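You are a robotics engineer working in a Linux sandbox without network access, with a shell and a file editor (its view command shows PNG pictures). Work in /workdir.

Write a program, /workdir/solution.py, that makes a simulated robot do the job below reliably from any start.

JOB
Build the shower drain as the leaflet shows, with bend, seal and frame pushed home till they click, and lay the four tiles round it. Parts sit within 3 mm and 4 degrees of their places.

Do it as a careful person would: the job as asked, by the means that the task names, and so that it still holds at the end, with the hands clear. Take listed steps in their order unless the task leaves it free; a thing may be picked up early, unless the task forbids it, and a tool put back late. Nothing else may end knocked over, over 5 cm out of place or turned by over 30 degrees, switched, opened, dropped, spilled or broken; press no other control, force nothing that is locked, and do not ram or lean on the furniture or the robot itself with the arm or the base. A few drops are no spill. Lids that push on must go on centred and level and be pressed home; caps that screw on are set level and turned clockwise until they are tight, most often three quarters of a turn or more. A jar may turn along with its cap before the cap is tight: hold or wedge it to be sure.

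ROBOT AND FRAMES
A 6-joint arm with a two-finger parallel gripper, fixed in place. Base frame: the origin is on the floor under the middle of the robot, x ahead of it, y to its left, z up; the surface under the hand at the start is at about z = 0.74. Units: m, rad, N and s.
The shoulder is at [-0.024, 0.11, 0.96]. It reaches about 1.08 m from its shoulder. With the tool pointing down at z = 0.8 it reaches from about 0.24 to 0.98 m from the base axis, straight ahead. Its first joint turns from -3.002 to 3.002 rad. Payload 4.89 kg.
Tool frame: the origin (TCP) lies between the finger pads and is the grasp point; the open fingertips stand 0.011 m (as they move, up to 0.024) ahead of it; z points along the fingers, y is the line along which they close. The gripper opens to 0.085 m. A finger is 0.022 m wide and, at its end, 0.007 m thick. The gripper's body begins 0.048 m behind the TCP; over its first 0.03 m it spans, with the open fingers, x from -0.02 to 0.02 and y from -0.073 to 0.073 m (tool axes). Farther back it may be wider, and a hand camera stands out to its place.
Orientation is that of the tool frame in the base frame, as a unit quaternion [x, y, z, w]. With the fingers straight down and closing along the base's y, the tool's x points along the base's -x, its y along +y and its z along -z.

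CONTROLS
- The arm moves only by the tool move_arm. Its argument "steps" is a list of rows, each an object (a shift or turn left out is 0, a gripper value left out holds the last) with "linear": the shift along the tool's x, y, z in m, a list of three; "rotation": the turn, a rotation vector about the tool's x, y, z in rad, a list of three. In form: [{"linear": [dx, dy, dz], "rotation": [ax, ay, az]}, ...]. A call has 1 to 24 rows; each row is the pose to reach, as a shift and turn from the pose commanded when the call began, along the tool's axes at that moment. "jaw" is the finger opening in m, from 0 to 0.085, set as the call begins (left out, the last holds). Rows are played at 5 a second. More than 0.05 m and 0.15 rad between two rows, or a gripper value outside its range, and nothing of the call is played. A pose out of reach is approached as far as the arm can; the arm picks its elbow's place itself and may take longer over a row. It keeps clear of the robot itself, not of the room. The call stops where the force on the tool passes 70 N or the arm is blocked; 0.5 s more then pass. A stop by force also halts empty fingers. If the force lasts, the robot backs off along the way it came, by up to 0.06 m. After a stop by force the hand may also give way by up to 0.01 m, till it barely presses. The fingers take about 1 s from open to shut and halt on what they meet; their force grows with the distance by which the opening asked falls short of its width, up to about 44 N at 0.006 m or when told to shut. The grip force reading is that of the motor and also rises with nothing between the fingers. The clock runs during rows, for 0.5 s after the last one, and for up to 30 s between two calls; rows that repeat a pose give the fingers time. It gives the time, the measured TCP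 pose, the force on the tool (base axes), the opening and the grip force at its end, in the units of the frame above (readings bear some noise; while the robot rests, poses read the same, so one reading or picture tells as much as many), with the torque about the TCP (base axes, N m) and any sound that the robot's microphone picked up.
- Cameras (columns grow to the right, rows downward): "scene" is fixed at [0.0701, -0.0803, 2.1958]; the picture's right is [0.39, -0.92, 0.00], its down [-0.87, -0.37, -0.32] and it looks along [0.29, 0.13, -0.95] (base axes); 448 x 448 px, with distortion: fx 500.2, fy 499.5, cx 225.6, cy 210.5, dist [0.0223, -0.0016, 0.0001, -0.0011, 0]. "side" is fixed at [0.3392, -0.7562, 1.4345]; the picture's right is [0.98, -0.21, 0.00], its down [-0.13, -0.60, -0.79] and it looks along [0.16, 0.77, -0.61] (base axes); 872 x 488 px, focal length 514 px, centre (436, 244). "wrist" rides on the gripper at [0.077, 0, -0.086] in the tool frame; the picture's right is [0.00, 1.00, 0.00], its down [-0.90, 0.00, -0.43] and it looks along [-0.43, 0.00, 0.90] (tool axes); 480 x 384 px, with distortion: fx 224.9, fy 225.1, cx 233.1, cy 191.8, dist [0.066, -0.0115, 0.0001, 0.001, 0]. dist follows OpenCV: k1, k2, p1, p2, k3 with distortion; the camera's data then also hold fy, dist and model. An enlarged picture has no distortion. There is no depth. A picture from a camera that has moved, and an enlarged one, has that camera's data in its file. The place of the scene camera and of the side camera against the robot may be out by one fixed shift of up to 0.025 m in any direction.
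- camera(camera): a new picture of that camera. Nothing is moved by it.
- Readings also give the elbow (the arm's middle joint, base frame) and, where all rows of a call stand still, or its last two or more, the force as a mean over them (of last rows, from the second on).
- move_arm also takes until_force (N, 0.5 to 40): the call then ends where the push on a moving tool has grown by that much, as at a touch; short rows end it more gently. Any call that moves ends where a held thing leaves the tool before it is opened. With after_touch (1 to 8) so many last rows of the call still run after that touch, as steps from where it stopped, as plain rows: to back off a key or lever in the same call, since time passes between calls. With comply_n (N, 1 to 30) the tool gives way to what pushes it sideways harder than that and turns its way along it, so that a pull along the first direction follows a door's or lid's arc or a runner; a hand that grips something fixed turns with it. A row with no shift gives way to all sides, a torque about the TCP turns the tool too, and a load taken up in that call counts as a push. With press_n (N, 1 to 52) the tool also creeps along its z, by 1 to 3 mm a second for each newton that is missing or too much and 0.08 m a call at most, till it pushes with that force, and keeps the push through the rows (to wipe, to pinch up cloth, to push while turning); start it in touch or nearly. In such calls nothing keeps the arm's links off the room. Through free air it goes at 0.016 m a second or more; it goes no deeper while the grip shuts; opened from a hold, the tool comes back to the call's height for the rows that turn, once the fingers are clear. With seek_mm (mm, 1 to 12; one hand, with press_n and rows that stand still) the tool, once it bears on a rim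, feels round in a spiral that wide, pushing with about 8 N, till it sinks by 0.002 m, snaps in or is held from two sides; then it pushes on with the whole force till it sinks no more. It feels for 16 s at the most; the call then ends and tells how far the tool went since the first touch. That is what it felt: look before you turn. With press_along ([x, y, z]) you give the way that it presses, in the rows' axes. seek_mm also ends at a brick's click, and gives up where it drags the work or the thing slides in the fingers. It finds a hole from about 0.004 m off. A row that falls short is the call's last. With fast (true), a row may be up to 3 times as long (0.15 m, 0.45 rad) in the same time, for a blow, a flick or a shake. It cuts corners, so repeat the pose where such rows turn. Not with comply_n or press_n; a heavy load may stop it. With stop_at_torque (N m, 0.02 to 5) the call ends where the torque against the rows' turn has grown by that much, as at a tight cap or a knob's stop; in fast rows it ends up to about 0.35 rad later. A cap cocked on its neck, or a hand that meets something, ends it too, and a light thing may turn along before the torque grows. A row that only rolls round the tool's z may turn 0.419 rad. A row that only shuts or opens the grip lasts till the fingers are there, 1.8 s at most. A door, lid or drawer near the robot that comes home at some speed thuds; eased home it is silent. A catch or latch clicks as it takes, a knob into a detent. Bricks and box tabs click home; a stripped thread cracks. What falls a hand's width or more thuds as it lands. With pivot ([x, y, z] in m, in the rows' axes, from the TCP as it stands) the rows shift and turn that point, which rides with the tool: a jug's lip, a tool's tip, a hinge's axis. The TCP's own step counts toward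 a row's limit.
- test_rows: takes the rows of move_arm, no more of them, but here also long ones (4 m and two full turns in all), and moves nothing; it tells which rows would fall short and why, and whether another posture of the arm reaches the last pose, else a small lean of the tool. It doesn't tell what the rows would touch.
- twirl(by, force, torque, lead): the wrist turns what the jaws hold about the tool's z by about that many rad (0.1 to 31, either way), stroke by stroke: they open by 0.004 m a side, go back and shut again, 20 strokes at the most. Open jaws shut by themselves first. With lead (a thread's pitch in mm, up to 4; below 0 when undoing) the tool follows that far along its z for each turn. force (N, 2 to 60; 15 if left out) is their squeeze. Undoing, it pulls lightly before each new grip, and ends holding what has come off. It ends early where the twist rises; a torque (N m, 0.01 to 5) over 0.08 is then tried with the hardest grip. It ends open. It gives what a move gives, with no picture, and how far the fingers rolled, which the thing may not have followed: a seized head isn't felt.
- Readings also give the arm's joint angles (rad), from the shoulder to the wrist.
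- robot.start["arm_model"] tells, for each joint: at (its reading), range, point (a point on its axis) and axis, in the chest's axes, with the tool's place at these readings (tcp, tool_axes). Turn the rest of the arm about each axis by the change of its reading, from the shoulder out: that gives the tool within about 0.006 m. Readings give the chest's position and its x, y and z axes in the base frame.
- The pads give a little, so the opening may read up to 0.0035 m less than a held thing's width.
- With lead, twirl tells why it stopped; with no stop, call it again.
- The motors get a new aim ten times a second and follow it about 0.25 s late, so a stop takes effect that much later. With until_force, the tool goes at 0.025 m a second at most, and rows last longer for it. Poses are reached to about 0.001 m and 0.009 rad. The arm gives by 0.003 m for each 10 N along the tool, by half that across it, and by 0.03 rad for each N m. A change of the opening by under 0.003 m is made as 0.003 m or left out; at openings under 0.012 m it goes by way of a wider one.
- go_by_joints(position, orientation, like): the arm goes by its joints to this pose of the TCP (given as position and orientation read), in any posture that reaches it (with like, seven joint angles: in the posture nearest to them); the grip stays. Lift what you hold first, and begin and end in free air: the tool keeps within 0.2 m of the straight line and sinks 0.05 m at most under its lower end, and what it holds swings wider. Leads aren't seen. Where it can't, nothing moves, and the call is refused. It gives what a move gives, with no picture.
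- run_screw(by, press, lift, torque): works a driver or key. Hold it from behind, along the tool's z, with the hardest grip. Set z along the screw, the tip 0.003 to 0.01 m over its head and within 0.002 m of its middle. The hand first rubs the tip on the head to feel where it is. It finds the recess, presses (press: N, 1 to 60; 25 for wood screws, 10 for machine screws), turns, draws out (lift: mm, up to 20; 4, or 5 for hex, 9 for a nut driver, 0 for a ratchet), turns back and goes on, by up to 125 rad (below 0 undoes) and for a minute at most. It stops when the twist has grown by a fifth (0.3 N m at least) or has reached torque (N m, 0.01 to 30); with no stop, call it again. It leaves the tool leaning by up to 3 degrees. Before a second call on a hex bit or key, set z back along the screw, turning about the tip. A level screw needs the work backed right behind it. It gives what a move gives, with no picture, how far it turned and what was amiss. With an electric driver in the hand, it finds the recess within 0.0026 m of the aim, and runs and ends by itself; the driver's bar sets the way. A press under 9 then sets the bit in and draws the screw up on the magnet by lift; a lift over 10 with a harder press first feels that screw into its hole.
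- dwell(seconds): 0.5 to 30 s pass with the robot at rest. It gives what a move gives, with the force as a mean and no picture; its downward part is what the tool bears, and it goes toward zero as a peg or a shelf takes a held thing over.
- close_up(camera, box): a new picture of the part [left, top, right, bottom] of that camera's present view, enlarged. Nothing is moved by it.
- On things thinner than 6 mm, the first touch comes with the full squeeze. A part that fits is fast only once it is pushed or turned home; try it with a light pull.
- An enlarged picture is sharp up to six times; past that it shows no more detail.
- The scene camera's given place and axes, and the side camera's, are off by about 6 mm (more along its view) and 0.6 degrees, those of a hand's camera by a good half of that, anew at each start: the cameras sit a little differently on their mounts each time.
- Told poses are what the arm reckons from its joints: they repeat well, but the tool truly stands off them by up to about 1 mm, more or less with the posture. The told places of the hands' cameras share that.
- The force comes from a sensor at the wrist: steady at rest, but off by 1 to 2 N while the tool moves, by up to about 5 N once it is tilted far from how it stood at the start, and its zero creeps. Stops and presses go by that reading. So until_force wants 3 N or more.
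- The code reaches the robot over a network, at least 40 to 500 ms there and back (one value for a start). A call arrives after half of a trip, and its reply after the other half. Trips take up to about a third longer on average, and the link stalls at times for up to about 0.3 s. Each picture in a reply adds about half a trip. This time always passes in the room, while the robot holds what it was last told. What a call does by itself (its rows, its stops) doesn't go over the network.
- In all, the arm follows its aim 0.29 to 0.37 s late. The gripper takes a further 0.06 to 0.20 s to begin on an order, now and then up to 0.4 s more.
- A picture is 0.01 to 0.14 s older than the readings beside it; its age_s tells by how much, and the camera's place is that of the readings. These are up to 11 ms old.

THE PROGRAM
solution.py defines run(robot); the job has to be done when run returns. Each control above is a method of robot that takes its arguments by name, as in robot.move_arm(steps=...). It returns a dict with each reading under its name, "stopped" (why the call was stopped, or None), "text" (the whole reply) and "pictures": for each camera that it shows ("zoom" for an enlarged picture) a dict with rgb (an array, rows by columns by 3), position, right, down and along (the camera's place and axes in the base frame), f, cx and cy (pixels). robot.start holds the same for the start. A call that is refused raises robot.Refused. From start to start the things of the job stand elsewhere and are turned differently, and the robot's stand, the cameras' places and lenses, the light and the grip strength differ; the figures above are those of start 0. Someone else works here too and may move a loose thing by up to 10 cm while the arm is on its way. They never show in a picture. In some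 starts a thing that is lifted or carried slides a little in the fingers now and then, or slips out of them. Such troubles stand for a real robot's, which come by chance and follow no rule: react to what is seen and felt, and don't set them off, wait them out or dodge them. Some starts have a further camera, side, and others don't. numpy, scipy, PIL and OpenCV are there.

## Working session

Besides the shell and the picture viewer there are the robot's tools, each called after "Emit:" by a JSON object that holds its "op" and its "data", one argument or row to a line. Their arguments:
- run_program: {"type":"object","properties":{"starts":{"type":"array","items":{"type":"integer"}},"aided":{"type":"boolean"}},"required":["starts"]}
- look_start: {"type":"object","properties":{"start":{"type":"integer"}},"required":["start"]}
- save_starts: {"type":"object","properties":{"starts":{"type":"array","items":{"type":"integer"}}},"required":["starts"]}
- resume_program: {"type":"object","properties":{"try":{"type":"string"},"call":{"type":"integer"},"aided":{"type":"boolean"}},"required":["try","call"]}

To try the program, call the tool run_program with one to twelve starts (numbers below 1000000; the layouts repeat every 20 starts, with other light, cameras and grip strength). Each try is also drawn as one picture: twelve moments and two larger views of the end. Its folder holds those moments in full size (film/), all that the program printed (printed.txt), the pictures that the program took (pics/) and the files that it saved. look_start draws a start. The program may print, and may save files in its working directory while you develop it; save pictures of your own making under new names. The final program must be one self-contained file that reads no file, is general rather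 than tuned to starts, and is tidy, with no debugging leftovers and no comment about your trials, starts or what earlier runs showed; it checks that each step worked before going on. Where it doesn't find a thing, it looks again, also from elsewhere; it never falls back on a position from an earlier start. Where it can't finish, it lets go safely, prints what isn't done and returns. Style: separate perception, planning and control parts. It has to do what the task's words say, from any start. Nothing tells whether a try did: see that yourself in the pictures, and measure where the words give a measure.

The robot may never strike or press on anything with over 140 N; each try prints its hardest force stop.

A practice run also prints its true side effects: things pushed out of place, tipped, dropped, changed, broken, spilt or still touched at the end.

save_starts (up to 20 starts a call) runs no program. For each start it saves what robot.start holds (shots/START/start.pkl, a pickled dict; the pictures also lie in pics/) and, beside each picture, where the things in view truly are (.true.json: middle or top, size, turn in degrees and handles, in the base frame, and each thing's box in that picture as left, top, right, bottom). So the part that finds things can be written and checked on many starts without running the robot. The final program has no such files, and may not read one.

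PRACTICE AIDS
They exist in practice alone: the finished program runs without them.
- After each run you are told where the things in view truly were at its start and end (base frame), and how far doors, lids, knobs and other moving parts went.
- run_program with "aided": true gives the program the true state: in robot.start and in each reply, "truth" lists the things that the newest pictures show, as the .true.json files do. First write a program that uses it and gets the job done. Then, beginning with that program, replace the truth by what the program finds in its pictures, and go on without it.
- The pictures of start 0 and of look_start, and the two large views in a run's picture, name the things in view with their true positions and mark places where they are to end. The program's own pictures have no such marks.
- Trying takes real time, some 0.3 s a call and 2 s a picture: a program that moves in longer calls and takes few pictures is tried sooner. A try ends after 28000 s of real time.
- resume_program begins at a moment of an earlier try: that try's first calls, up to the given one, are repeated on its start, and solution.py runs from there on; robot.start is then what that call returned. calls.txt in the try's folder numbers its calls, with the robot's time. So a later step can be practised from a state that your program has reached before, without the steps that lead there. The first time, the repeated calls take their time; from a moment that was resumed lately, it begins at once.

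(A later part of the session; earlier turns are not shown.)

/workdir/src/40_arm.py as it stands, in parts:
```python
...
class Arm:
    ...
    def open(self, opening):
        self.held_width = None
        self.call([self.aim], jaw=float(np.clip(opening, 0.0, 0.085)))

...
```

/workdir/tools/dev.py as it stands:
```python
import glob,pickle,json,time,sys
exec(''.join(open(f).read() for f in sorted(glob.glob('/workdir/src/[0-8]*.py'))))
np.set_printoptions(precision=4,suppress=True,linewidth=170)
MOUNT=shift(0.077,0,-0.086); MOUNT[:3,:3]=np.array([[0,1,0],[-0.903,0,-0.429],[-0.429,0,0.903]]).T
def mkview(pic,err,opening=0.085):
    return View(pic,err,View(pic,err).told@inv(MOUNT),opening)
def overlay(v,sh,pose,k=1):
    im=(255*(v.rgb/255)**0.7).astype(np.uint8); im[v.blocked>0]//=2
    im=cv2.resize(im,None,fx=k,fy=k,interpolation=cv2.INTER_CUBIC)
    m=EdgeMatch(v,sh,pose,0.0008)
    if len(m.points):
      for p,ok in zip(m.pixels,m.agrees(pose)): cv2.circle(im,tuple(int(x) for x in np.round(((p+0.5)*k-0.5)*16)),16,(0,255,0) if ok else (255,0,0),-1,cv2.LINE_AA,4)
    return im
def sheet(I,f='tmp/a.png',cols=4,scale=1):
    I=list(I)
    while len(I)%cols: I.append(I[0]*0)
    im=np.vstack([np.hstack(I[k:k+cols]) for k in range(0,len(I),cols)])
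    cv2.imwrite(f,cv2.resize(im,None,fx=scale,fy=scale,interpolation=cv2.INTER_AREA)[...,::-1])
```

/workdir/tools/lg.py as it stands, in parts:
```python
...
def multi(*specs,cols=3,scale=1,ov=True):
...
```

```bash
cd /workdir && cat tools/tail.py tools/inject.py tools/odd.py tools/lg.py tools/resume.py tmp/x1.py tools/ed.py
```

```text
# ---------------------------------------------------------------- development logging only
import pickle, sys, time, functools, traceback
LOG = []; STATE = {}; _LINES = []; _print = print; IDENT = []
def print(*a): _LINES.append(' '.join(map(str, a)))
def _fmt(p):
    return 'None' if p is None else '(%.1f %.1f %.1f h%.1f t%.1f)' % (*(p[:3, 3] * 1000), np.degrees(heading(p)), np.degrees(tilt(p)))
def _t(): return '%6.1f' % STATE['arm'].reply['t']
def _truth(kind):
    out = []
    for t in STATE.get('truth') or []:
        if all(w in t['name'] for w in kind.name.split()) and 'rest' not in t['name']:
            out.append((t['centre'], t['yaw'], t['tilt']))
    return out or ''
class _Robot:
    def __init__(s, r): s.r = r; s.start = r.start; s.Refused = r.Refused; s.n = 0
    def __getattr__(s, n):
        f = getattr(s.r, n)
        def g(**k):
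            s.n += 1
            r = f(**k)
            if r.get('pictures'): STATE['truth'] = r.get('truth')
            if n == 'move_arm' and (r['stopped'] or r.get('heard') or 'press_n' in k or norm(r['ft_force']) > 12):
                print('%6.1f   #%d %s %s F%s w%.1f/%.0f %s %s' % (r['t'], s.n, sys._getframe(3).f_code.co_name, r['position'], r['ft_force'], r['opening'] * 1000, r['grip_force'], r.get('heard') or '', (r['stopped'] or '').replace('the force on the tool changed by as much as was asked', 'touch').split(';')[0][11:]))
            elif r.get('heard'): print('heard in', n, r['heard'])
            return r
        return g
_view = Eye.view
def _view2(self, reply, name):
    STATE['arm'] = self.arm
    f = STATE.get('job'); who = [sys._getframe(k).f_code.co_name for k in (2, 3)]
    LOG.append(dict(pic=dict(reply['pictures'][name]), tool=self.arm.pose, opening=self.arm.opening, who=who[who[0] in ('look_at', 'look_from')], truth=STATE.get('truth'), t=self.arm.reply['t'], n=self.robot.n,
                    part=STATE.get('part'), held=f.held.kind.name if f and f.held else None, hold=f.hold if f else None,
                    poses=[p.pose for p in f.bench.parts] if f and f.bench else None, done=[p.done for p in f.bench.parts] if f and f.bench else None))
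    v = _view(self, reply, name); v.index = len(LOG) - 1
    return v
Eye.view = _view2
_fit = fit
def fit(*a, **k):
    r = _fit(*a, **k); STATE.setdefault('fits', []).append(round(float(r.support), 2)); return r
def _wrap(name):
    f = getattr(Fitter, name)
    def g(self, *a, **k):
        STATE['job'] = self; STATE['fits'] = []
        part = a[0] if a and isinstance(a[0], Part) else self.held
        if part: STATE['part'] = self.bench.parts.index(part)
        hold = self.hold; r = 'raised'; caller = sys._getframe(1).f_code.co_name; c0 = time.process_time()
        try:
            r = f(self, *a, **k); return r
        finally:
            head = '%s #%d p%d %s %s' % (_t(), self.eye.robot.n, len(LOG) - 1, caller if name == 'identify' else name, part.kind.name if part else '')
            fits = sorted(STATE['fits'])[::-1][:3]
            if name == 'check_hold':
                c = part.kind.middle; d = inv(self.hold) @ hold
                print(head, 'moved', np.round((place(inv(self.hold), c) - place(inv(hold), c)) * 1000, 1), np.round(np.degrees(rotation_vector(d)), 1), fits, 'w%.1f' % (self.arm.opening * 1000), np.round(place(self.arm.pose @ inv(self.hold), c), 4), _truth(part.kind))
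                LOG[-1]['result'] = self.arm.pose @ inv(self.hold)
            elif name == 'identify':
                if isinstance(r, Sighting):
                    p = Part(part.kind, part.seat, r.pose)
                    for v in a[1]: LOG[v.index]['result'] = r.pose
                    where = 'OFF %s tw%.1f t%.1f' % (np.round(p.offset * 1000, 1), np.degrees(p.twist), np.degrees(tilt(r.pose))) if p.within(0.03, 999) else _fmt(shift(*p.middle - r.pose[:3, 3]) @ r.pose)
                    print(head, '%.2f' % r.support, where, fits, _truth(part.kind))
                else: print(head, 'NONE', fits, _truth(part.kind))
            elif name == 'measure_board':
                print(head, r, _fmt(self.bench.board) if self.bench else None, np.round(self.eye.mount_error * 1000, 1))
            elif name == 'take_stock':
                print(head, ' '.join(p.kind.name + _fmt(p.pose) for p in self.bench.parts if not p.done))
            elif name == 'grasp':
                print(head, r or '', 'fits' if a[1].fits else 'NOFIT', 'cost %.2f lean %.0f roll %.2f w%.1f' % (a[1].cost, np.degrees(lean_of(a[1].tool)), self.linkage.roll(a[1].tool), self.arm.opening * 1000))
            elif name == 'drag':
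                print(head, r or '', np.round((a[1] - a[0])[:2, 3] * 1000, 1))
            elif name == 'set_aside':
                print(head, r or '', _fmt(part.pose), part.lost)
            elif time.process_time() - c0 > 15: print(head, 'cpu %.0f' % (time.process_time() - c0))
    setattr(Fitter, name, g)
for _n in 'measure_board take_stock locate identify check_hold set_aside grasp drag'.split(): _wrap(_n)
_bear = Arm.bear
def _bear2(self, force):
    r = _bear(self, force); print('       bear %.1f' % (self.force - self.idle_force)[2]); return r
Arm.bear = _bear2
_run = run
def run(robot):
    t0 = time.time()
    try:
        _run(_Robot(robot))
    except Exception:
        print(traceback.format_exc()); _print('EXCEPTION')
    finally:
        f = STATE.get('job')
        _print(_LINES[-1][-200:])
        for l in LOG: l['pic']['rgb'] = cv2.imencode('.png', np.asarray(l['pic']['rgb']))[1]
        pickle.dump(dict(log=LOG, err=f.eye.mount_error, board=f.bench.board if f.bench else None, tint=f.bench.tint if f.bench else None,
                         start={k: robot.start[k] for k in ('arm_model', 'chest position')}), open('log.pkl', 'wb'))
        print('real %.0f s cpu %.0f s' % (time.time() - t0, time.process_time()))
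        open('log.txt', 'w').write('\n'.join(_LINES) + '\n')

# ---- development only: drops parts on purpose to exercise the recovery
DROPS = globals().get('DROPS', 1); _INJ = dict(left={}, rng=None)
_go_over = Scout.go_over
def _go_over2(self, tool, **k):
    p = self.held
    if p and sys._getframe(1).f_code.co_name == 'bring' and _INJ['left'].setdefault(p, DROPS if p.kind is not WHITE_TILE else min(DROPS, 1)) > 0:
        rng = _INJ['rng'] = _INJ['rng'] or np.random.default_rng(int(abs(self.eye.mount_error[0]) * 1e9))
        _INJ['left'][p] -= 1; arm = self.arm
        clear, *goals = self.planner.route(arm.aim, tool, p, self.hold)
        way = [clear] + self.linkage.way(clear, goals[-1], 0.005); at = way[rng.integers(len(way))]
        arm.move(clear); arm.move(at); lean = 0
        if rng.random() < 0.6:
            lean = rng.uniform(0.15, 0.6); a = rng.uniform(0, 6.28)
            _go_over(self, turned_about(at[:3, 3], lean * np.array([np.cos(a), np.sin(a), 0])) @ at)
        arm.held_width = None; w = arm.opening
        arm.call([arm.aim] * 3, jaw=w + 0.014); arm.call([shift(z=0.02) @ arm.aim], jaw=0.0)
        print('INJECT drop', p.kind.name, 'lean %.0f' % np.degrees(lean), np.round(place(inv(self.bench.board), at[:3, 3]), 3))
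        raise Setback('it slipped out of the fingers')
    _go_over(self, tool, **k)
Scout.go_over = _go_over2
_install = Fitter.install
def _install2(self, part):
    if part in _INJ.setdefault('out', []): return
    try: _install(self, part)
    except Defeat as e:
        print('DEFEAT', e); _print('DEFEAT', e)
        try: self.empty_hand()
        except Setback: pass
        for p in self.bench.parts:
            if p.lost or p is part: p.lost = False; _INJ['out'].append(p)
Fitter.install = _install2
_sp = Planner.search_points
Planner.search_points = lambda self, part: _sp(self, part)[:5]
# prints only the unusual lines of a run's logs
import sys,re,glob
out=[];last='';_p=print
def print(*a): out.append(' '.join(map(str,a)))
import atexit; atexit.register(lambda:_p('\n'.join(re.sub(r'^ *[\d.]+ #','#',o) for o in out)))
for run in sys.argv[1:]:
  for f in sorted(glob.glob(f'/workdir/runs/{run}/log.txt') or glob.glob(f'/workdir/runs/{run}_*/log.txt'),key=lambda f:int(f.split('start')[1].split('/')[0])):
    print('==',f.split('/')[3]); touches=0
    for l in open(f):
        l=l.rstrip(); s=re.sub(r' \[\(\[.*','',l); show=True
        if l.endswith('touch'): touches+=1; continue
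        if touches>2: print('      touches',touches)
        touches=0
        if 'take_stock' in l:
            m=re.findall(r'([a-z ]+)None',l)
            if m: print('  stock misses',m)
            continue
        if re.search(r'measure_board  True|grasp [a-z ]+  fits|bear |The drain is built',l): show=False
        m=re.search(r'(look_closely|measure) [a-z ]+ (\d\.\d\d) (OFF \[([^\]]*)\] tw(\S+) t(\S+))?',l)
        if m and float(m[2])>0.72:
            if not m[3]: show=m[1]=='measure'
            else:
                o=[float(x) for x in m[4].split()]; show=sum(x*x for x in o)**.5>(1.5 if 'tile' in l else 2) or abs(float(m[5]))>2 or float(m[6])>2
        m=re.search(r'check_hold.*moved \[([^\]]*)\] \[([^\]]*)\] \[([\d.]+)',l)
        if m: show=max(abs(float(x)) for x in (m[1]+' '+m[2]).split())>2 or float(m[3])<0.78; s=s.split(' w')[0] if 'white' not in s else s.rsplit(' w',1)[0]
        if re.search(r'#\d+ (press_home|push_bend_home|fit_bend)',l) and ('snap' in l or 'left the tool' in l or l.endswith(('/6','/5','/7','/8','/4'))): show=False
        if re.search(r' cpu \d+$|slipped out|set_aside.*False$',l): show=False
        if 'seek' in l and s[:16]==last[:16]: out.pop()
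        last=s
        if show and re.search(r'seek|measure',l): s=re.sub(r' \[[0-9., ]*\]$','',s)+' T'+(' '.join(re.findall(r', (\d+)\)',l)))
        if show: print(re.sub(r'  +',' ',s)[:150])
exec(open('/workdir/tools/dev.py').read())
def load(run):
    d=pickle.load(open(glob.glob(f'/workdir/runs/{run}*/log.pkl')[0] if not glob.glob(f'/workdir/runs/{run}/log.pkl') else f'/workdir/runs/{run}/log.pkl','rb'))
    for l in d['log']:
        l['pic']['rgb']=cv2.imdecode(l['pic']['rgb'],1)
        l['kind']=LEAFLET[l['part']][0] if l['part'] is not None else None
    return d
def vw(d,i):
    l=d['log'][i]; return View(l['pic'],d['err'],l['tool'],l['opening'])
def show(d,idx,cols=3,scale=1,ov=True):
    I=[]
    for i in idx:
        l=d['log'][i]; v=vw(d,i)
        im=overlay(v,l['kind'].shape,l['result']) if ov and l.get('result') is not None else (255*(v.rgb/255)**0.7).astype(np.uint8)
        im=np.ascontiguousarray(cv2.resize(im,(480,384)))
        cv2.putText(im,f"{i} {l['who']}",(4,16),0,0.55,(255,255,0),1,cv2.LINE_AA); I.append(im)
    sheet(I,cols=min(cols,len(I)),scale=scale)
if __name__=='__main__' and len(sys.argv)>2 and sys.argv[0].endswith('lg.py'):
    a=sys.argv[2:]; ov='raw' not in a
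    idx=[int(x) for x in a if x.isdigit()]
    show(load(sys.argv[1]),idx,cols=3 if len(idx)<10 else 4,scale=1 if len(idx)<10 else 0.75,ov=ov)
def bench_at(d,i):
    l=d['log'][i]; b=Bench(d['board'],d['tint'])
    for p,pose,dn in zip(b.parts,l['poses'],l['done']): p.pose=pose; p.done=dn; p.lost=pose is None
    b.views=[vw(d,k) for k,m in enumerate(d['log']) if m['who']=='overview' and m['poses'] is not None][:7]
    return b,Planner(b,Linkage(d['start'])),(b.parts[l['part']] if l['part'] is not None else None)
def multi(*specs,cols=3,scale=1,ov=True):
    I=[]
    for run,*idx in specs:
        d=load(run)
        for i in idx:
            l=d['log'][i]; v=vw(d,i)
            im=overlay(v,l['kind'].shape,l['result']) if ov and l.get('result') is not None else (255*(v.rgb/255)**0.7).astype(np.uint8)
            im=np.ascontiguousarray(im); cv2.putText(im,f"{run[4:]} {i} {l['who']}",(4,16),0,0.55,(255,255,0),1,cv2.LINE_AA); I.append(im)
    sheet(I,cols=min(cols,len(I)),scale=scale)

def _restore(self, run, i):
    d = pickle.load(open(f'/workdir/runs/{run}/log.pkl', 'rb')); l = d['log'][i]
    self.eye.mount_error[:] = d['err']; b = self.bench = Bench(d['board'], d['tint']); self.planner = Planner(b, self.linkage)
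    for p, pose, dn in zip(b.parts, l['poses'], l['done']): p.pose = pose; p.done = p.clicked = dn; p.lost = pose is None
    for m in [m for m in d['log'] if m['who'] == 'overview' and m['poses'] is not None][:7]:
        m['pic']['rgb'] = cv2.imdecode(m['pic']['rgb'], 1); b.views.append(View(m['pic'], self.eye.mount_error, m['tool'], m['opening'])); LOG.append(m)
    STATE['job'] = self
def _resume(run_name):
    global run
    inner = run
    def run(robot):
        robot.start.update(pickle.load(open(f'/workdir/runs/{run_name}/log.pkl', 'rb'))['start']); inner(robot)
_resume('013_start7')
def build(self):
    _restore(self, '013_start7', 60); p = self.bench.parts[7]; p.done = False; arm = self.arm
    self.measure(p, p.pose)
    for opening, yaw, force, way in [(0.08, QUARTER, 7, (-8, 0)), (0.08, QUARTER, 7, (5, 0)), (0.08, QUARTER, 14, (-8, 0)), (0.08, QUARTER, 14, (5, 0)), (0.08, QUARTER, 7, (0, -8)), (0.08, QUARTER, 7, (0, 4)), (0.08, QUARTER, 14, (0, -4)),
                                     (0.03, 0, 7, (-8, 0)), (0.03, 0, 7, (4, 0)), (0.03, 0, 14, (4, 0))]:
        before = p.offset
        tools = [p.pose @ pointing_down((0.01 + fingertip_lead(opening)) * Z, y) for y in (yaw, yaw + np.pi)]
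        tool = min(tools, key=lambda pose: self.planner.effort(pose, arm.aim))
        self.go_over(tool, jaw=opening); arm.travel(shift(z=0.012) @ tool); arm.feel(shift(z=-0.012) @ tool, force=4, step=0.002); f = arm.bear(force)
        a, a0 = arm.aim, arm.pose; R = p.seat[:3, :3]; w = R @ np.r_[way, 0] / 1000; n = int(norm(way)); tr = []
        for k in range(1, n + 1):
            arm.move(shift(*w * k / n) @ a, rest=2); tr.append('%.1f:%.1f/%.0f' % ((arm.pose - a0)[:3, 3] @ unit(w) * 1000, -(arm.force - arm.idle_force) @ unit(w), (arm.force - arm.idle_force)[2]))
        arm.move(shift(z=0.015) @ arm.aim)
        self.measure(p, shift(*w * 0.5) @ p.pose)
        _print(opening, force, way, 'moved', np.round((p.offset - before)[:2] * 1000, 1), *tr)
Fitter.build = build
def sub(f,a,b):
    f='/workdir/'+f
    s=open(f).read(); assert s.count(a)==1,(f,a,s.count(a)); open(f,'w').write(s.replace(a,b))
```

```bash
cd /workdir && python3 tools/odd.py 016_start11 | cut -c1-130 | head -120
```

```text
== 016_start11
#52 bring [0.5548, 0.3656, 0.8878] F[-0.2, 0.5, 0.0] w63.5/0 thud
INJECT drop bend lean 0 [-0.338 -0.176 0.065]
#61 p24 seek bend 0.73 (568.1 283.8 766.6 h-123.7 t8.6) T94
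#65 p26 measure bend 0.81 (568.7 283.9 767.9 h-124.6 t12.3) T94
#80 push_bend_home [0.7294, -0.1092, 0.7843] F[0.6, -51.0, -1.8] w49.7/51
#82 push_bend_home [0.7297, -0.1073, 0.7843] F[-0.9, -54.2, -5.2] w49.7/51
#90 p30 measure bend NONE T90
#96 p33 seek bend 0.76 OFF [ 3.6 0.1 -2.9] tw0.0 t4.7 T90
#100 p35 measure bend 0.83 OFF [ 3.7 0.5 -3. ] tw0.0 t5.1 T90
#106 push_bend_home [0.7293, -0.1092, 0.784] F[1.2, -52.3, -0.2] w49.7/51
#108 push_bend_home [0.7296, -0.1074, 0.7844] F[-2.6, -48.8, 0.0] w49.7/50
#116 p37 measure bend NONE T90
#122 p40 seek bend 0.80 OFF [ 5.1 -0. -3. ] tw-0.2 t5.1 T90
#126 p42 measure bend 0.80 OFF [ 4.9 0.4 -3.2] tw-0.2 t5.6 T90
#133 push_bend_home [0.7298, -0.107, 0.7851] F[-0.5, -52.2, -4.8] w49.7/51
#135 push_bend_home [0.73, -0.1066, 0.7851] F[1.2, -51.8, -4.1] w49.7/51
#143 p44 measure bend NONE T83
#149 p47 seek bend 0.69 OFF [ 3.7 1.1 -3.9] tw1.6 t9.5 T83
#153 p49 measure bend 0.64 OFF [ 4. 1. -5.1] tw3.0 t8.2 T83
#159 push_bend_home [0.7297, -0.1071, 0.784] F[-4.1, -50.9, -4.4] w49.7/51
#161 push_bend_home [0.7302, -0.1057, 0.7843] F[-2.5, -50.4, -4.4] w49.7/51
#169 p51 measure bend 0.63 OFF [ 1.8 1.3 -4.5] tw1.6 t8.2 T83
#176 push_bend_home [0.7293, -0.1093, 0.7843] F[0.7, -51.3, -0.1] w49.7/50
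#178 push_bend_home [0.7292, -0.1074, 0.7847] F[-3.0, -50.7, 0.3] w49.7/50
#186 p53 measure bend 0.64 OFF [ 0.9 1. -2. ] tw1.4 t3.9 T84
#192 push_bend_home [0.7296, -0.1088, 0.7841] F[0.1, -51.3, 0.1] w48.8/47
#194 push_bend_home [0.73, -0.1076, 0.7852] F[-2.9, -51.3, -3.5] w48.4/46
#202 p55 measure bend NONE T83
#208 p58 seek bend 0.80 OFF [ 4.7 0.8 -4.7] tw1.8 t9.4 T83
#212 p60 measure bend 0.84 OFF [ 4.6 1.4 -4.9] tw1.9 t9.0 T83
#219 push_bend_home [0.7294, -0.107, 0.7848] F[0.2, -53.3, -3.7] w49.7/52
#221 push_bend_home [0.7293, -0.1066, 0.7847] F[-2.0, -53.0, -2.3] w49.7/51
#229 p62 measure bend NONE T82
#235 p65 seek bend 0.69 OFF [ 1.4 0.6 -4.3] tw1.1 t10.2 T82
#239 p67 measure bend 0.76 OFF [ 1. 1. -4.5] tw1.3 t9.0 T82
#243 p67 grasp bend NOFIT cost 1.86 lean 22 roll -1.14 w49.7
#245 push_bend_home [0.7244, -0.1096, 0.7849] F[-1.1, -49.1, 1.5] w49.7/52
#247 push_bend_home [0.7249, -0.1072, 0.7851] F[2.0, -53.8, 1.4] w49.7/52
#255 p69 measure bend 0.75 OFF [ 2.5 0.5 -3.1] tw0.0 t4.4 T89
#259 p69 grasp bend NOFIT cost 1.87 lean 20 roll -1.06 w49.7
#261 push_bend_home [0.7303, -0.1024, 0.7846] F[-1.2, -42.3, -2.2] w49.7/51
#263 push_bend_home [0.7298, -0.0992, 0.7844] F[-1.9, -54.0, -2.7] w49.7/51
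#266 go_over [0.7283, -0.1066, 0.8197] F[-0.7, -3.0, 1.1] w66.1/0 row 3: the force on the tool passed its limit at 74 N (the readi
bend: the arm stopped in row 3: the force on the tool passed its limit at 74 N (the readings are from after the stop); the command
#271 p71 measure bend NONE T83
#277 p74 seek bend 0.67 OFF [ 3.2 0.9 -4.3] tw1.6 t9.2 T83
#281 p76 measure bend 0.62 OFF [ 3.3 0.9 -5.2] tw3.2 t7.6 T83
#285 p76 grasp bend NOFIT cost 1.89 lean 23 roll -1.16 w50.0
#287 push_bend_home [0.7256, -0.1161, 0.7843] F[-2.1, -50.3, -2.5] w50.0/51
#289 push_bend_home [0.7239, -0.1141, 0.787] F[-8.2, -49.4, -0.9] w49.1/48
#290 push_bend_home [0.7238, -0.1169, 0.7872] F[-7.0, -11.4, 1.1] w49.1/48
#297 p78 measure bend NONE T83
#303 p81 seek bend 0.72 OFF [ 5. 1.1 -4.3] tw1.9 t9.6 T83
#307 p83 measure bend 0.69 OFF [ 5.4 1.3 -5.4] tw2.1 t8.6 T83
#311 p83 grasp bend NOFIT cost 1.79 lean 3 roll 0.47 w49.7
#313 push_bend_home [0.7731, -0.1658, 0.7868] F[3.7, -52.6, -4.7] w50.0/52
#315 push_bend_home [0.7736, -0.1654, 0.7866] F[2.8, -52.6, -4.2] w50.0/52
#323 p85 measure bend 0.78 OFF [ 1.3 0.9 -3.9] tw1.4 t7.5 T84
#327 p85 grasp bend NOFIT cost 2.00 lean 24 roll 2.01 w49.7
#329 push_bend_home [0.7249, -0.1089, 0.7854] F[-2.1, -46.1, 0.2] w49.7/53
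#331 push_bend_home [0.7251, -0.1078, 0.7849] F[4.5, -55.3, -1.9] w50.0/52
#339 p87 measure bend 0.78 OFF [ 2.3 0.2 -2.7] tw-0.6 t4.8 T89
#343 p87 grasp bend NOFIT cost 1.83 lean 11 roll 0.41 w49.7
#345 push_bend_home [0.7774, -0.1656, 0.7864] F[6.5, -51.2, -4.8] w50.0/52
#347 push_bend_home [0.7776, -0.1651, 0.7867] F[8.6, -54.5, -5.2] w50.0/52
#355 p89 measure bend 0.75 OFF [ 1.9 1.2 -4.5] tw1.7 t8.6 T83
#359 p89 grasp bend NOFIT cost 1.93 lean 10 roll 0.47 w49.7
#361 push_bend_home [0.7721, -0.1657, 0.7865] F[8.4, -52.2, -4.0] w50.0/53
#363 push_bend_home [0.7722, -0.1656, 0.7867] F[7.4, -52.2, -2.9] w50.0/53
#378 bring [0.6459, -0.2167, 0.8983] F[-1.9, -0.3, 0.0] w22.3/0 thud
INJECT drop seal lean 18 [ 0.244 -0.083 0.065]
#387 p93 seek seal 0.89 (537.2 -280.1 747.1 h71.5 t179.5) T180
#391 p95 measure seal 0.96 (537.4 -280.4 746.9 h-44.2 t179.6) T180
seal: the fingers cannot get at it
#395 p97 measure seal 0.96 (537.5 -280.5 746.4 h-3.7 t179.7) T180
seal: the fingers cannot get at it
#399 p99 measure seal 0.95 (537.5 -280.5 746.9 h21.6 t179.9) T180
seal: the fingers cannot get at it
#403 p101 measure seal 0.74 (537.3 -280.5 746.5 h-140.7 t179.7) T180
seal: the fingers cannot get at it
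#407 p103 measure seal 0.82 (537.4 -280.6 746.6 h134.4 t179.5) T180
seal: the fingers cannot get at it
#411 p105 measure seal 0.85 (537.3 -280.5 746.8 h167.4 t179.6) T180
seal: the fingers cannot get at it
#415 p107 measure seal 0.92 (537.4 -280.5 746.6 h104.9 t179.7) T180
seal: the fingers cannot get at it
#419 p109 measure seal 0.92 (537.5 -280.5 747.0 h140.1 t179.6) T180
seal: the fingers cannot get at it
#423 p111 measure seal 0.90 (537.7 -280.5 746.7 h-10.1 t179.3) T180
seal: the fingers cannot get at it
#427 p113 measure seal 0.84 (537.6 -280.5 746.8 h-31.1 t178.9) T180
seal: the fingers cannot get at it
#431 p115 measure seal 0.95 (537.5 -280.4 747.0 h-79.5 t179.8) T180
seal: the fingers cannot get at it
#435 p117 measure seal 0.95 (537.5 -280.6 747.4 h-8.6 t179.6) T180
seal: the fingers cannot get at it
#439 p119 measure seal 0.94 (537.6 -280.5 746.8 h13.2 t179.4) T180
seal: the fingers cannot get at it
#443 p121 measure seal 0.96 (537.7 -280.5 746.3 h-45.9 t179.7) T180
seal: the fingers cannot get at it
#447 p123 measure seal 0.95 (537.7 -280.4 746.7 h-24.2 t179.6) T180
seal: the fingers cannot get at it
DEFEAT the seal could not be fitted
INJECT drop frame lean 0 [ 0.003 -0.142 0.07 ]
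#466 p127 seek frame 0.78 (536.8 3.0 760.7 h2.9 t0.0) T0
#470 p129 measure frame 0.72 (537.1 2.9 760.6 h2.8 t0.0) T0
#500 p135 look_closely trap cup NONE [0.28, 0.16]
#504 p137 measure trap cup NONE T0
#510 p140 seek trap cup 0.91 (535.5 -348.7 773.2 h-0.2 t0.0) T0
#514 p142 measure trap cup 0.95 (535.6 -348.5 773.3 h-5.9 t0.0) T0
INJECT drop trap cup lean 0 [ 0.14 -0.078 0.097]
#531 p145 seek trap cup 0.89 (641.4 -157.2 767.7 h-84.7 t86.8) T86
#535 p147 measure trap cup 0.89 (641.4 -157.2 767.8 h-86.2 t86.4) T86
#539 p147 grasp trap cup NOFIT cost 2.05 lean 38 roll -0.70 w48.8
INJECT drop dip tube lean 22 [0.208 0.045 0.075]
#585 p155 seek dip tube NONE T73
#587 p156 seek dip tube NONE T73
#589 p157 seek dip tube NONE T73
#591 p158 seek dip tube NONE T73
```

```bash
cd /workdir && python3 tools/odd.py 016_start11 | cut -c1-130 | tail -n +121 | head -30; python3 tools/odd.py 016_start12 | cut -c1-130 | grep -v "cannot get" | head -70
```

```text
#593 p159 seek dip tube NONE T73
#595 p160 seek dip tube NONE T73
#601 p163 seek dip tube NONE T73
#607 p166 seek dip tube NONE T73
#613 p169 seek dip tube NONE T73
#619 p172 seek dip tube NONE T73
#625 p175 seek dip tube NONE T73
DEFEAT the dip tube was not found
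#636 bring [0.7436, -0.0998, 0.9855] F[-1.3, -0.2, 0.1] w32.8/0 thud
INJECT drop sieve lean 9 [0.126 0.014 0.156]
#645 p179 seek sieve 0.87 (819.3 -137.5 746.7 h-0.1 t0.0) T0
#649 p181 measure sieve 1.00 (819.3 -137.5 746.8 h-0.1 t0.0) T0
#653 p181 grasp sieve NOFIT cost 2.51 lean 16 roll 1.84 w18.7
#678 p185 measure sieve 0.91 OFF [ 0.4 -0. -7.8] tw0.0 t0.9 T0
sieve: the fingers cannot get at it
#682 p187 measure sieve 0.91 OFF [ 0.3 -0.4 -6.9] tw0.0 t0.9 T0
sieve: the fingers cannot get at it
#686 p189 measure sieve 0.93 OFF [ 0.3 -0.1 -8.5] tw0.0 t0.6 T0
sieve: the fingers cannot get at it
#690 p191 measure sieve 0.92 OFF [ 0.2 -0.4 -7.6] tw0.0 t0.8 T0
sieve: the fingers cannot get at it
#694 p193 measure sieve 0.88 OFF [ 0.4 -0. -8. ] tw0.0 t1.5 T0
sieve: the fingers cannot get at it
#698 p195 measure sieve 0.92 OFF [ 0.3 -0.2 -7.1] tw0.0 t1.0 T0
sieve: the fingers cannot get at it
#702 p197 measure sieve 0.92 OFF [ 0.3 -0.2 -7.6] tw0.0 t1.2 T0
sieve: the fingers cannot get at it
#706 p199 measure sieve 0.80 OFF [ 0.3 -0.4 -8. ] tw0.0 t2.0 T0
sieve: the fingers cannot get at it
#710 p201 measure sieve 0.90 OFF [ 0.3 -0.1 -7.8] tw0.0 t0.8 T0
== 016_start12
#65 bring [0.6421, 0.2067, 0.8875] F[0.8, 0.6, 0.2] w63.6/0 thud
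INJECT drop bend lean 0 [-0.228 -0.037 0.065]
#74 p25 seek bend 0.85 (681.1 211.9 768.3 h-90.0 t10.9) T81
#78 p27 measure bend 0.86 (681.0 211.6 768.1 h-90.2 t13.0) T81
INJECT drop seal lean 0 [0.008 0.035 0.065]
#120 p35 seek seal NONE T21
#122 p36 seek seal NONE T21
#124 p37 seek seal NONE T21
#126 p38 seek seal NONE T21
#128 p39 seek seal NONE T21
#130 p40 seek seal NONE T21
#136 p43 seek seal NONE T21
#142 p46 seek seal NONE T21
#148 p49 seek seal NONE T21
#154 p52 seek seal NONE T21
#160 p55 seek seal NONE T21
DEFEAT the seal was not found
INJECT drop frame lean 0 [ 0.048 -0.046 0.131]
#180 p59 seek frame 0.81 (640.3 -51.6 842.2 h-13.5 t0.0) T0
#184 p61 measure frame 0.84 (640.1 -51.6 841.8 h-13.4 t0.0) T0
#188 p61 grasp frame NOFIT cost 2.83 lean 40 roll -1.07 w26.1
#207 p63 check_hold frame moved [-0.9 0.3 8. ] [ 0.8 1.1 -1.3] [0.59, 0.52, 0.47]
      touches 10
#223 p64 check_hold frame moved [0.2 0.2 0. ] [0.1 0. 0.3] [0.57, 0.57, 0.54]
      touches 10
frame: it does not go in
      touches 10
      touches 10
frame: it does not go in
      touches 10
      touches 10
frame: it does not go in
#341 p72 check_hold frame moved [-0.4 -0.4 -0. ] [-0.2 -0. -0.3] [0.77, 0.77, 0.7]
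      touches 10
#356 p73 check_hold frame moved [ 0.2 0.3 -0. ] [ 0.1 -0. 0. ] [0.77, 0.76, 0.75]
      touches 10
frame: it does not go in
#384 p75 check_hold frame moved [-0.6 0.7 -0. ] [ 0.2 -0. 0.5] [0.77, 0.69, 0.54]
      touches 10
#400 p76 check_hold frame moved [-0.4 -0.1 0. ] [-0.5 -0.9 -0.1] [0.74, 0.68, 0.66]
      touches 10
frame: it does not go in
#430 p78 check_hold frame moved [0. 0. 0.] [-0. 0. -0.] [0.57, 0.48, 0.46]
frame: it does not sit in the fingers as it should
      touches 10
      touches 10
frame: it does not go in
#489 p83 check_hold frame moved [0. 0. 0.] [-0. -0. 0.] [0.58, 0.51, 0.48]
frame: it does not sit in the fingers as it should
      touches 10
#520 p86 check_hold frame moved [0. 0.5 3.9] [-2.6 0.1 0.2] [0.74, 0.56, 0.55]
      touches 10
frame: it does not go in
      touches 10
      touches 10
frame: it does not go in
      touches 10
#607 p92 check_hold frame moved [-0.5 -0.2 0. ] [0.8 0. 0.4] [0.7, 0.64, 0.57]
      touches 3
#618 p94 measure frame 0.84 OFF [0.4 0.2 1. ] tw-3.1 t0.3 T0
#629 bring [0.6667, -0.1406, 0.9798] F[0.3, -0.1, -0.2] w24.3/0 thud, thud
INJECT drop trap cup lean 33 [ 0.118 -0.012 0.157]
#638 p98 seek trap cup 0.57 (677.7 -153.9 783.0 h94.4 t88.2) T0
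#640 p99 seek trap cup NONE T0
#642 p100 seek trap cup NONE T0
#644 p101 seek trap cup NONE T0
#646 p102 seek trap cup NONE T0
#648 p103 seek trap cup NONE T0
#654 p106 seek trap cup NONE T0
```

```bash
cd /workdir && for s in 13 14 15 16; do python3 tools/odd.py 016_start$s | cut -c1-110 | grep -v "push_bend_home\|bend NONE\| bend 0\.\|grasp bend" | awk '{k=$3 $4 $5; if ($0 ~ /cannot get|no free/) {c++; if (c>1) next}; if (k==last && $0 ~ /seek|measure/) {n++; if (n>0) next} else n=0; last=k; print}' | head -48; done
```

```text
== 016_start13
INJECT drop bend lean 23 [-0.269 -0.082 0.065]
#118 p30 check_hold bend moved [-2.8 -0.2 1.9] [ 0.1 5.4 -0.2] [0.76, 0.67, 0.65]
#122 p31 check_hold bend moved [0. 0. 0.] [-0. -0. -0.] [0.33, 0.32, 0.28]
bend: it does not sit in the fingers as it should
#138 p33 check_hold bend moved [ 0. -0.1 0. ] [-0.3 0. 0.3] [0.76, 0.75, 0.67]
#142 p34 check_hold bend moved [0. 0. 0.] [-0. -0. 0.] [0.4, 0.35, 0.34]
bend: it does not sit in the fingers as it should
#251 pick_up [0.781, -0.179, 0.7827] F[10.6, -2.3, -37.6] w49.6/50
#252 go_over [0.7831, -0.1781, 0.8009] F[2.9, 0.7, -0.3] w48.9/48 row 3: the force on the tool passed its limi
bend: the arm stopped in row 3: the force on the tool passed its limit at 83 N (the readings are from after th
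#253 go_over [0.7826, -0.1779, 0.8865] F[-0.7, -0.1, -0.2] w20.9/2 row 3: the held thing left the tool
#314 go_over [0.8204, -0.2236, 0.8146] F[3.0, -1.5, -4.3] w49.1/46 row 3: the force on the tool passed its lim
bend: the arm stopped in row 3: the force on the tool passed its limit at 93 N (the readings are from after th
#315 go_over [0.8187, -0.227, 0.8365] F[1.2, -4.5, 13.0] w34.9/17 row 2: the force on the tool passed its limi
DEFEAT the bend could not be fitted
INJECT drop seal lean 27 [-0.032 -0.022 0.097]
#338 p73 seek seal NONE T160
DEFEAT the seal was not found
#388 _go_over2 [0.4738, -0.187, 1.0094] F[-0.1, 0.5, -0.7] w0.0/18 thud row 5: the held thing left the tool
#396 p97 seek frame 0.71 (371.4 -253.9 759.2 h-90.3 t179.6) T180
#400 p99 measure frame 0.59 (372.1 -253.2 758.6 h88.6 t178.0) T180
#404 p99 grasp frame NOFIT cost 8.41 lean 51 roll 1.79 w64.0
#411 let_go [0.4716, -0.4855, 1.0353] F[-1.2, 0.2, 0.0] w79.9/0 thud
#412 p99 set_aside frame (471.7 -485.6 740.0 h15.9 t0.0) True
#420 p102 seek frame 0.67 (458.0 -409.0 760.0 h38.0 t0.0) T0
#424 p104 measure frame 0.84 (457.8 -409.4 759.7 h38.1 t0.0) T0
#430 go_over [0.4347, -0.3794, 0.9525] F[-0.1, 0.1, -0.3] w0.0/39 row 4: the held thing left the tool
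#438 p107 seek frame 0.69 (452.4 -406.8 760.0 h-149.5 t0.0) T0
#442 p109 measure frame 0.85 (452.1 -406.8 759.7 h-149.4 t0.0) T0
      touches 10
      touches 10
frame: it does not go in
#527 bring [0.7123, -0.302, 1.0359] F[-0.3, 0.4, -0.2] w24.4/0 thud
INJECT drop trap cup lean 0 [ 0.278 -0.067 0.214]
#536 p121 seek trap cup 0.93 (716.5 -309.0 772.5 h-0.1 t0.0) T0
#540 p123 measure trap cup 0.92 (716.6 -308.7 772.5 h2.4 t0.0) T0
#567 bring [0.7541, -0.3551, 1.0154] F[0.0, 0.0, -0.1] w69.2/0 thud
INJECT drop dip tube lean 22 [ 0.332 -0.026 0.191]
#576 p130 seek dip tube 0.85 (840.8 -304.4 761.5 h-48.6 t179.2) T
#580 p132 measure dip tube 0.90 (840.7 -304.4 760.8 h99.9 t180.0) T
#584 p132 grasp dip tube NOFIT cost 8.40 lean 52 roll 1.11 w33.6
#592 p132 set_aside dip tube (695.4 -377.7 740.0 h-75.2 t0.0) True
#599 p135 seek dip tube 0.97 (699.6 -358.5 761.6 h73.0 t72.5) T73
#603 p137 measure dip tube 0.96 (699.3 -358.6 761.5 h74.1 t72.8) T73
#607 p137 grasp dip tube NOFIT cost 1.81 lean 17 roll -1.21 w54.0
#612 feel [0.6936, -0.366, 0.8306] F[0.9, 0.8, -0.7] w27.2/0 row 5: the held thing left the tool
#620 p140 seek dip tube 0.79 (614.6 -428.7 761.0 h94.1 t179.6) T180
== 016_start14
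INJECT drop bend lean 14 [-0.239 -0.075 0.065]
#72 p26 drag [27.7 16. ]
#90 p31 drag [27.7 16. ]
#109 p36 drag [16. 27.7]
#158 p50 check_hold bend moved [-0.4 -0.9 0. ] [ 0. 0. -0.4] [0.76, 0.7, 0.68]
#162 p51 check_hold bend moved [0. 0. 0.] [0. 0. 0.] [0.38, 0.36, 0.34]
bend: it does not sit in the fingers as it should
#178 p53 check_hold bend moved [ 0.6 -0.8 -2. ] [ 0.2 -0.6 0. ] [0.66, 0.55, 0.54]
#182 p54 check_hold bend moved [0. 0. 0.] [ 0. 0. -0.] [0.39, 0.34, 0.32]
bend: it does not sit in the fingers as it should
INJECT drop seal lean 10 [-0.002 -0.041 0.065]
#234 p63 seek seal 0.84 (598.2 -37.1 828.6 h-8.7 t0.0) T0
#238 p65 measure seal 0.94 (598.2 -37.2 828.4 h-10.5 t0.0) T0
#275 bring [0.5612, -0.1952, 0.8928] F[-0.3, -1.2, -0.3] w38.1/0 thud
INJECT drop frame lean 0 [ 0.172 -0.067 0.07 ]
#284 p74 seek frame 0.75 (586.6 -239.4 769.0 h21.2 t19.5) T19
#288 p76 measure frame 0.64 (586.7 -239.4 769.3 h21.3 t20.1) T19
#304 p79 measure frame 0.63 OFF [-0. 0.3 0.9] tw-0.4 t0.3 T0
#315 p81 measure frame 0.64 OFF [-0. 0.6 -0.4] tw-0.3 t0.2 T0
INJECT drop trap cup lean 0 [0.062 0.004 0.097]
#334 p85 seek trap cup NONE T17
#354 p95 measure trap cup 0.81 (630.2 -93.3 860.8 h-4.7 t17.0) T17
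#381 bring [0.5419, -0.0956, 0.9] F[-0.2, -0.8, -0.6] w68.8/0 thud
INJECT drop dip tube lean 12 [ 0.073 -0.086 0.075]
#390 p102 seek dip tube 0.87 (455.3 -87.3 761.8 h-77.7 t179.7) T180
#394 p104 measure dip tube 0.93 (455.4 -87.7 762.3 h164.5 t179.8) T180
#403 p104 grasp dip tube raised NOFIT cost 8.30 lean 52 roll 0.03 w50.9
dip tube: the fingers closed to 0 mm, not 34 mm
#409 p106 measure dip tube 0.89 (455.3 -87.7 761.9 h-45.0 t179.2) T180
#414 p106 grasp dip tube NOFIT cost 8.29 lean 51 roll -0.31 w33.3
#422 p106 set_aside dip tube (395.8 -98.2 740.6 h-149.9 t0.0) True
#429 p109 seek dip tube 0.98 (390.9 -76.6 762.0 h77.9 t73.0) T74
#433 p111 measure dip tube 0.88 (390.8 -76.3 762.1 h77.7 t73.1) T74
#437 p111 grasp dip tube NOFIT cost 1.81 lean 25 roll -1.49 w53.1
INJECT drop sieve lean 0 [0.099 0.052 0.065]
#482 p119 seek sieve 0.91 (680.2 -121.8 828.6 h-3.1 t0.0) T0
#486 p121 measure sieve 0.94 (680.3 -122.1 828.6 h-2.9 t0.0) T0
INJECT drop grate lean 22 [ 0.162 -0.052 0.065]
#522 p128 seek grate 0.98 (616.4 -294.0 742.9 h144.5 t0.0) T0
#526 p130 measure grate 0.84 (617.1 -293.7 742.9 h144.5 t0.0) T0
INJECT drop blue tile lean 18 [0.011 0.085 0.066]
#564 p137 seek blue tile 0.96 OFF [ 10.9 -14.1 0. ] tw2.1 t0.0 T0 0
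#568 p139 measure blue tile 0.76 OFF [ 11. -14.2 -0.2] tw2.2 t0.0 T0 0
#575 p139 drag [-14.2 -11. ]
#580 p141 measure blue tile 0.61 OFF [ 0.9 -2.8 -0. ] tw0.8 t0.0 T0 0
#587 p141 drag [-2.8 -0.9]
#592 p143 measure blue tile 0.85 OFF [ 2.1 -0.5 0. ] tw0.3 t0.0 T0 0
== 016_start15
#66 bring [0.6636, 0.2736, 0.8873] F[-0.1, -0.7, 0.2] w63.7/0 thud
INJECT drop bend lean 0 [-0.296 -0.067 0.065]
bend: there is no free spot to set it down
DEFEAT the bend could not be fitted
DEFEAT the seal could not be fitted
DEFEAT the frame could not be fitted
DEFEAT the trap cup could not be fitted
DEFEAT the dip tube could not be fitted
DEFEAT the sieve could not be fitted
DEFEAT the grate could not be fitted
DEFEAT the blue tile could not be fitted
DEFEAT the blue tile could not be fitted
DEFEAT the white tile could not be fitted
DEFEAT the white tile could not be fitted
Not done: bend, seal, frame, trap cup, dip tube, sieve, grate, blue tile, blue tile, white tile, white tile
real 1291 s cpu 629 s
== 016_start16
INJECT drop bend lean 11 [ 0.073 -0.002 0.065]
#105 p29 check_hold bend moved [-1.7 0.4 -0. ] [ 0.1 0. -0.2] [0.72, 0.72, 0.63]
#109 p30 check_hold bend moved [0. 0. 0.] [ 0. -0. 0.] [0.4, 0.38, 0.37]
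bend: it does not sit in the fingers as it should
#125 p32 check_hold bend moved [-0.1 -0.3 0. ] [-0.3 0. 0.2] [0.74, 0.73, 0.64]
#129 p33 check_hold bend moved [0. 0. 0.] [-0. 0. 0.] [0.4, 0.39, 0.34]
bend: it does not sit in the fingers as it should
DEFEAT the bend could not be fitted
INJECT drop seal lean 0 [-0.017 0.031 0.065]
#430 p105 seek seal 0.76 OFF [-4.4 11. 9.8] tw0.0 t23.4 T23
#434 p107 measure seal 0.92 OFF [-4.5 11. 9.9] tw0.0 t23.3 T23
INJECT drop frame lean 27 [ 0.093 -0.079 0.07 ]
#481 p116 seek frame 0.82 (640.7 9.8 842.5 h77.2 t0.0) T0
#485 p118 measure frame 0.83 (640.7 9.7 842.3 h77.1 t0.0) T0
#493 p119 check_hold frame moved [-0.1 -0.7 0.1] [-2.1 1.5 -0.6] [0.58, 0.57, 0.52]
      touches 10
#521 press_home [0.731, 0.0761, 0.8446] F[-0.7, 0.5, 14.8] w55.9/1
INJECT drop trap cup lean 21 [ 0.122 -0.07 0.097]
#548 p128 seek trap cup 0.88 (619.8 18.8 849.1 h114.9 t86.4) T86
#552 p130 measure trap cup 0.91 (619.6 18.7 849.2 h113.0 t86.4) T86
#556 p130 grasp trap cup NOFIT cost 2.03 lean 31 roll -1.04 w48.5
#572 p131 grasp trap cup raised fits cost 0.02 lean 0 roll -0.50 w22.9
trap cup: the fingers closed to 0 mm, not 10 mm
#575 p132 look_closely trap cup NONE [0.02]
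#579 p134 measure trap cup NONE T0
#585 p137 seek trap cup 0.95 (424.3 18.3 773.0 h-0.0 t0.0) T0
#589 p139 measure trap cup 0.94 (424.0 18.2 772.9 h4.7 t0.0) T0
#616 bring [0.6843, -0.1417, 0.9027] F[0.1, -0.8, -1.9] w68.8/0 thud
INJECT drop dip tube lean 29 [ 0.218 -0.047 0.076]
#625 p146 seek dip tube 0.90 (694.2 -151.3 761.5 h2.4 t0.0) T0
#629 p148 measure dip tube 0.95 (694.0 -151.3 761.5 h2.4 t0.0) T0
#632 p148 grasp dip tube raised fits cost 0.01 lean 0 roll -0.30 w67.0
dip tube: the fingers met something on their way down
INJECT drop sieve lean 30 [ 0.051 -0.054 0.066]
#671 p156 seek sieve 0.91 (683.8 0.2 831.4 h-0.0 t5.8) T6
#675 p158 measure sieve 0.96 (683.5 0.1 831.3 h-0.0 t5.8) T6
INJECT drop grate lean 30 [ 0.288 -0.081 0.066]
#711 p165 seek grate 1.00 (654.3 -237.3 742.9 h77.5 t0.0) T0
#715 p167 measure grate 0.93 (654.1 -237.2 742.9 h77.5 t0.0) T0
INJECT drop blue tile lean 0 [-0.109 0.006 0.066]
#752 p174 seek blue tile 0.92 (737.2 189.7 827.4 h114.0 t7.8) T8 0
#756 p176 measure blue tile 0.85 (737.2 190.3 827.7 h114.1 t8.4) T8 0
INJECT drop blue tile lean 0 [-0.023 -0.111 0.066]
#797 p183 seek blue tile 0.78 (620.4 99.2 827.3 h85.4 t0.0) T0 0
#801 p185 measure blue tile 0.74 (620.5 99.0 827.5 h85.3 t0.0) T0 0
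INJECT drop white tile lean 0 [-0.091 -0.08 0.066]
#842 p192 seek white tile 0.94 (651.4 164.1 837.7 h17.0 t0.0) T0 0
```

```bash
cd /workdir && python3 tools/odd.py 016_start14 | cut -c1-110 | grep -n "tile" | awk '!/cannot get/' | sed -n 8,24p; cat > tmp/m.py <<'E'
exec(open('/workdir/tools/lg.py').read())
multi(('016_start11',155,154),('016_start12',35,98),('016_start13',73),('016_start14',85),ov=False)
E
python3 tmp/m.py
```

```text
71:#627 p151 measure blue tile 0.99 (438.8 38.3 745.0 h-95.5 t179.7) T0 180
73:#631 p153 measure blue tile 0.77 (439.0 37.5 746.0 h146.3 t179.9) T0 180
75:#635 p155 measure blue tile 0.83 (438.9 38.0 745.2 h-100.3 t179.9) T0 180
77:#639 p157 measure blue tile 0.75 (438.8 38.2 745.6 h-58.3 t179.8) T0 180
79:#643 p159 measure blue tile 0.84 (438.7 38.1 745.2 h-87.3 t179.9) T0 180
81:#647 p161 measure blue tile 0.77 (438.9 37.6 745.4 h-11.0 t179.8) T0 180
83:#651 p163 measure blue tile 0.77 (438.7 38.1 745.8 h143.2 t179.9) T0 180
85:#655 p165 measure blue tile 0.73 (438.7 38.1 746.1 h-87.9 t179.9) T0 180
87:#659 p167 measure blue tile 0.74 (439.0 37.8 745.0 h-37.7 t179.8) T0 180
89:#663 p169 measure blue tile 0.86 (438.9 38.1 745.6 h24.4 t179.9) T0 180
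91:#667 p171 measure blue tile 0.77 (438.9 38.3 745.5 h2.2 t179.9) T0 180
93:#671 p173 measure blue tile 0.73 (438.7 38.1 746.1 h-120.2 t179.8) T0 180
95:#675 p175 measure blue tile 0.85 (438.8 38.0 745.2 h-77.0 t179.8) T0 180
97:#679 p177 measure blue tile 0.78 (438.7 38.2 746.0 h130.7 t179.9) T0 180
99:#683 p179 measure blue tile 0.70 (438.7 38.3 746.4 h-119.3 t179.7) T0 180
101:DEFEAT the blue tile could not be fitted
102:INJECT drop white tile lean 0 [ 0.083 -0.037 0.066]
```

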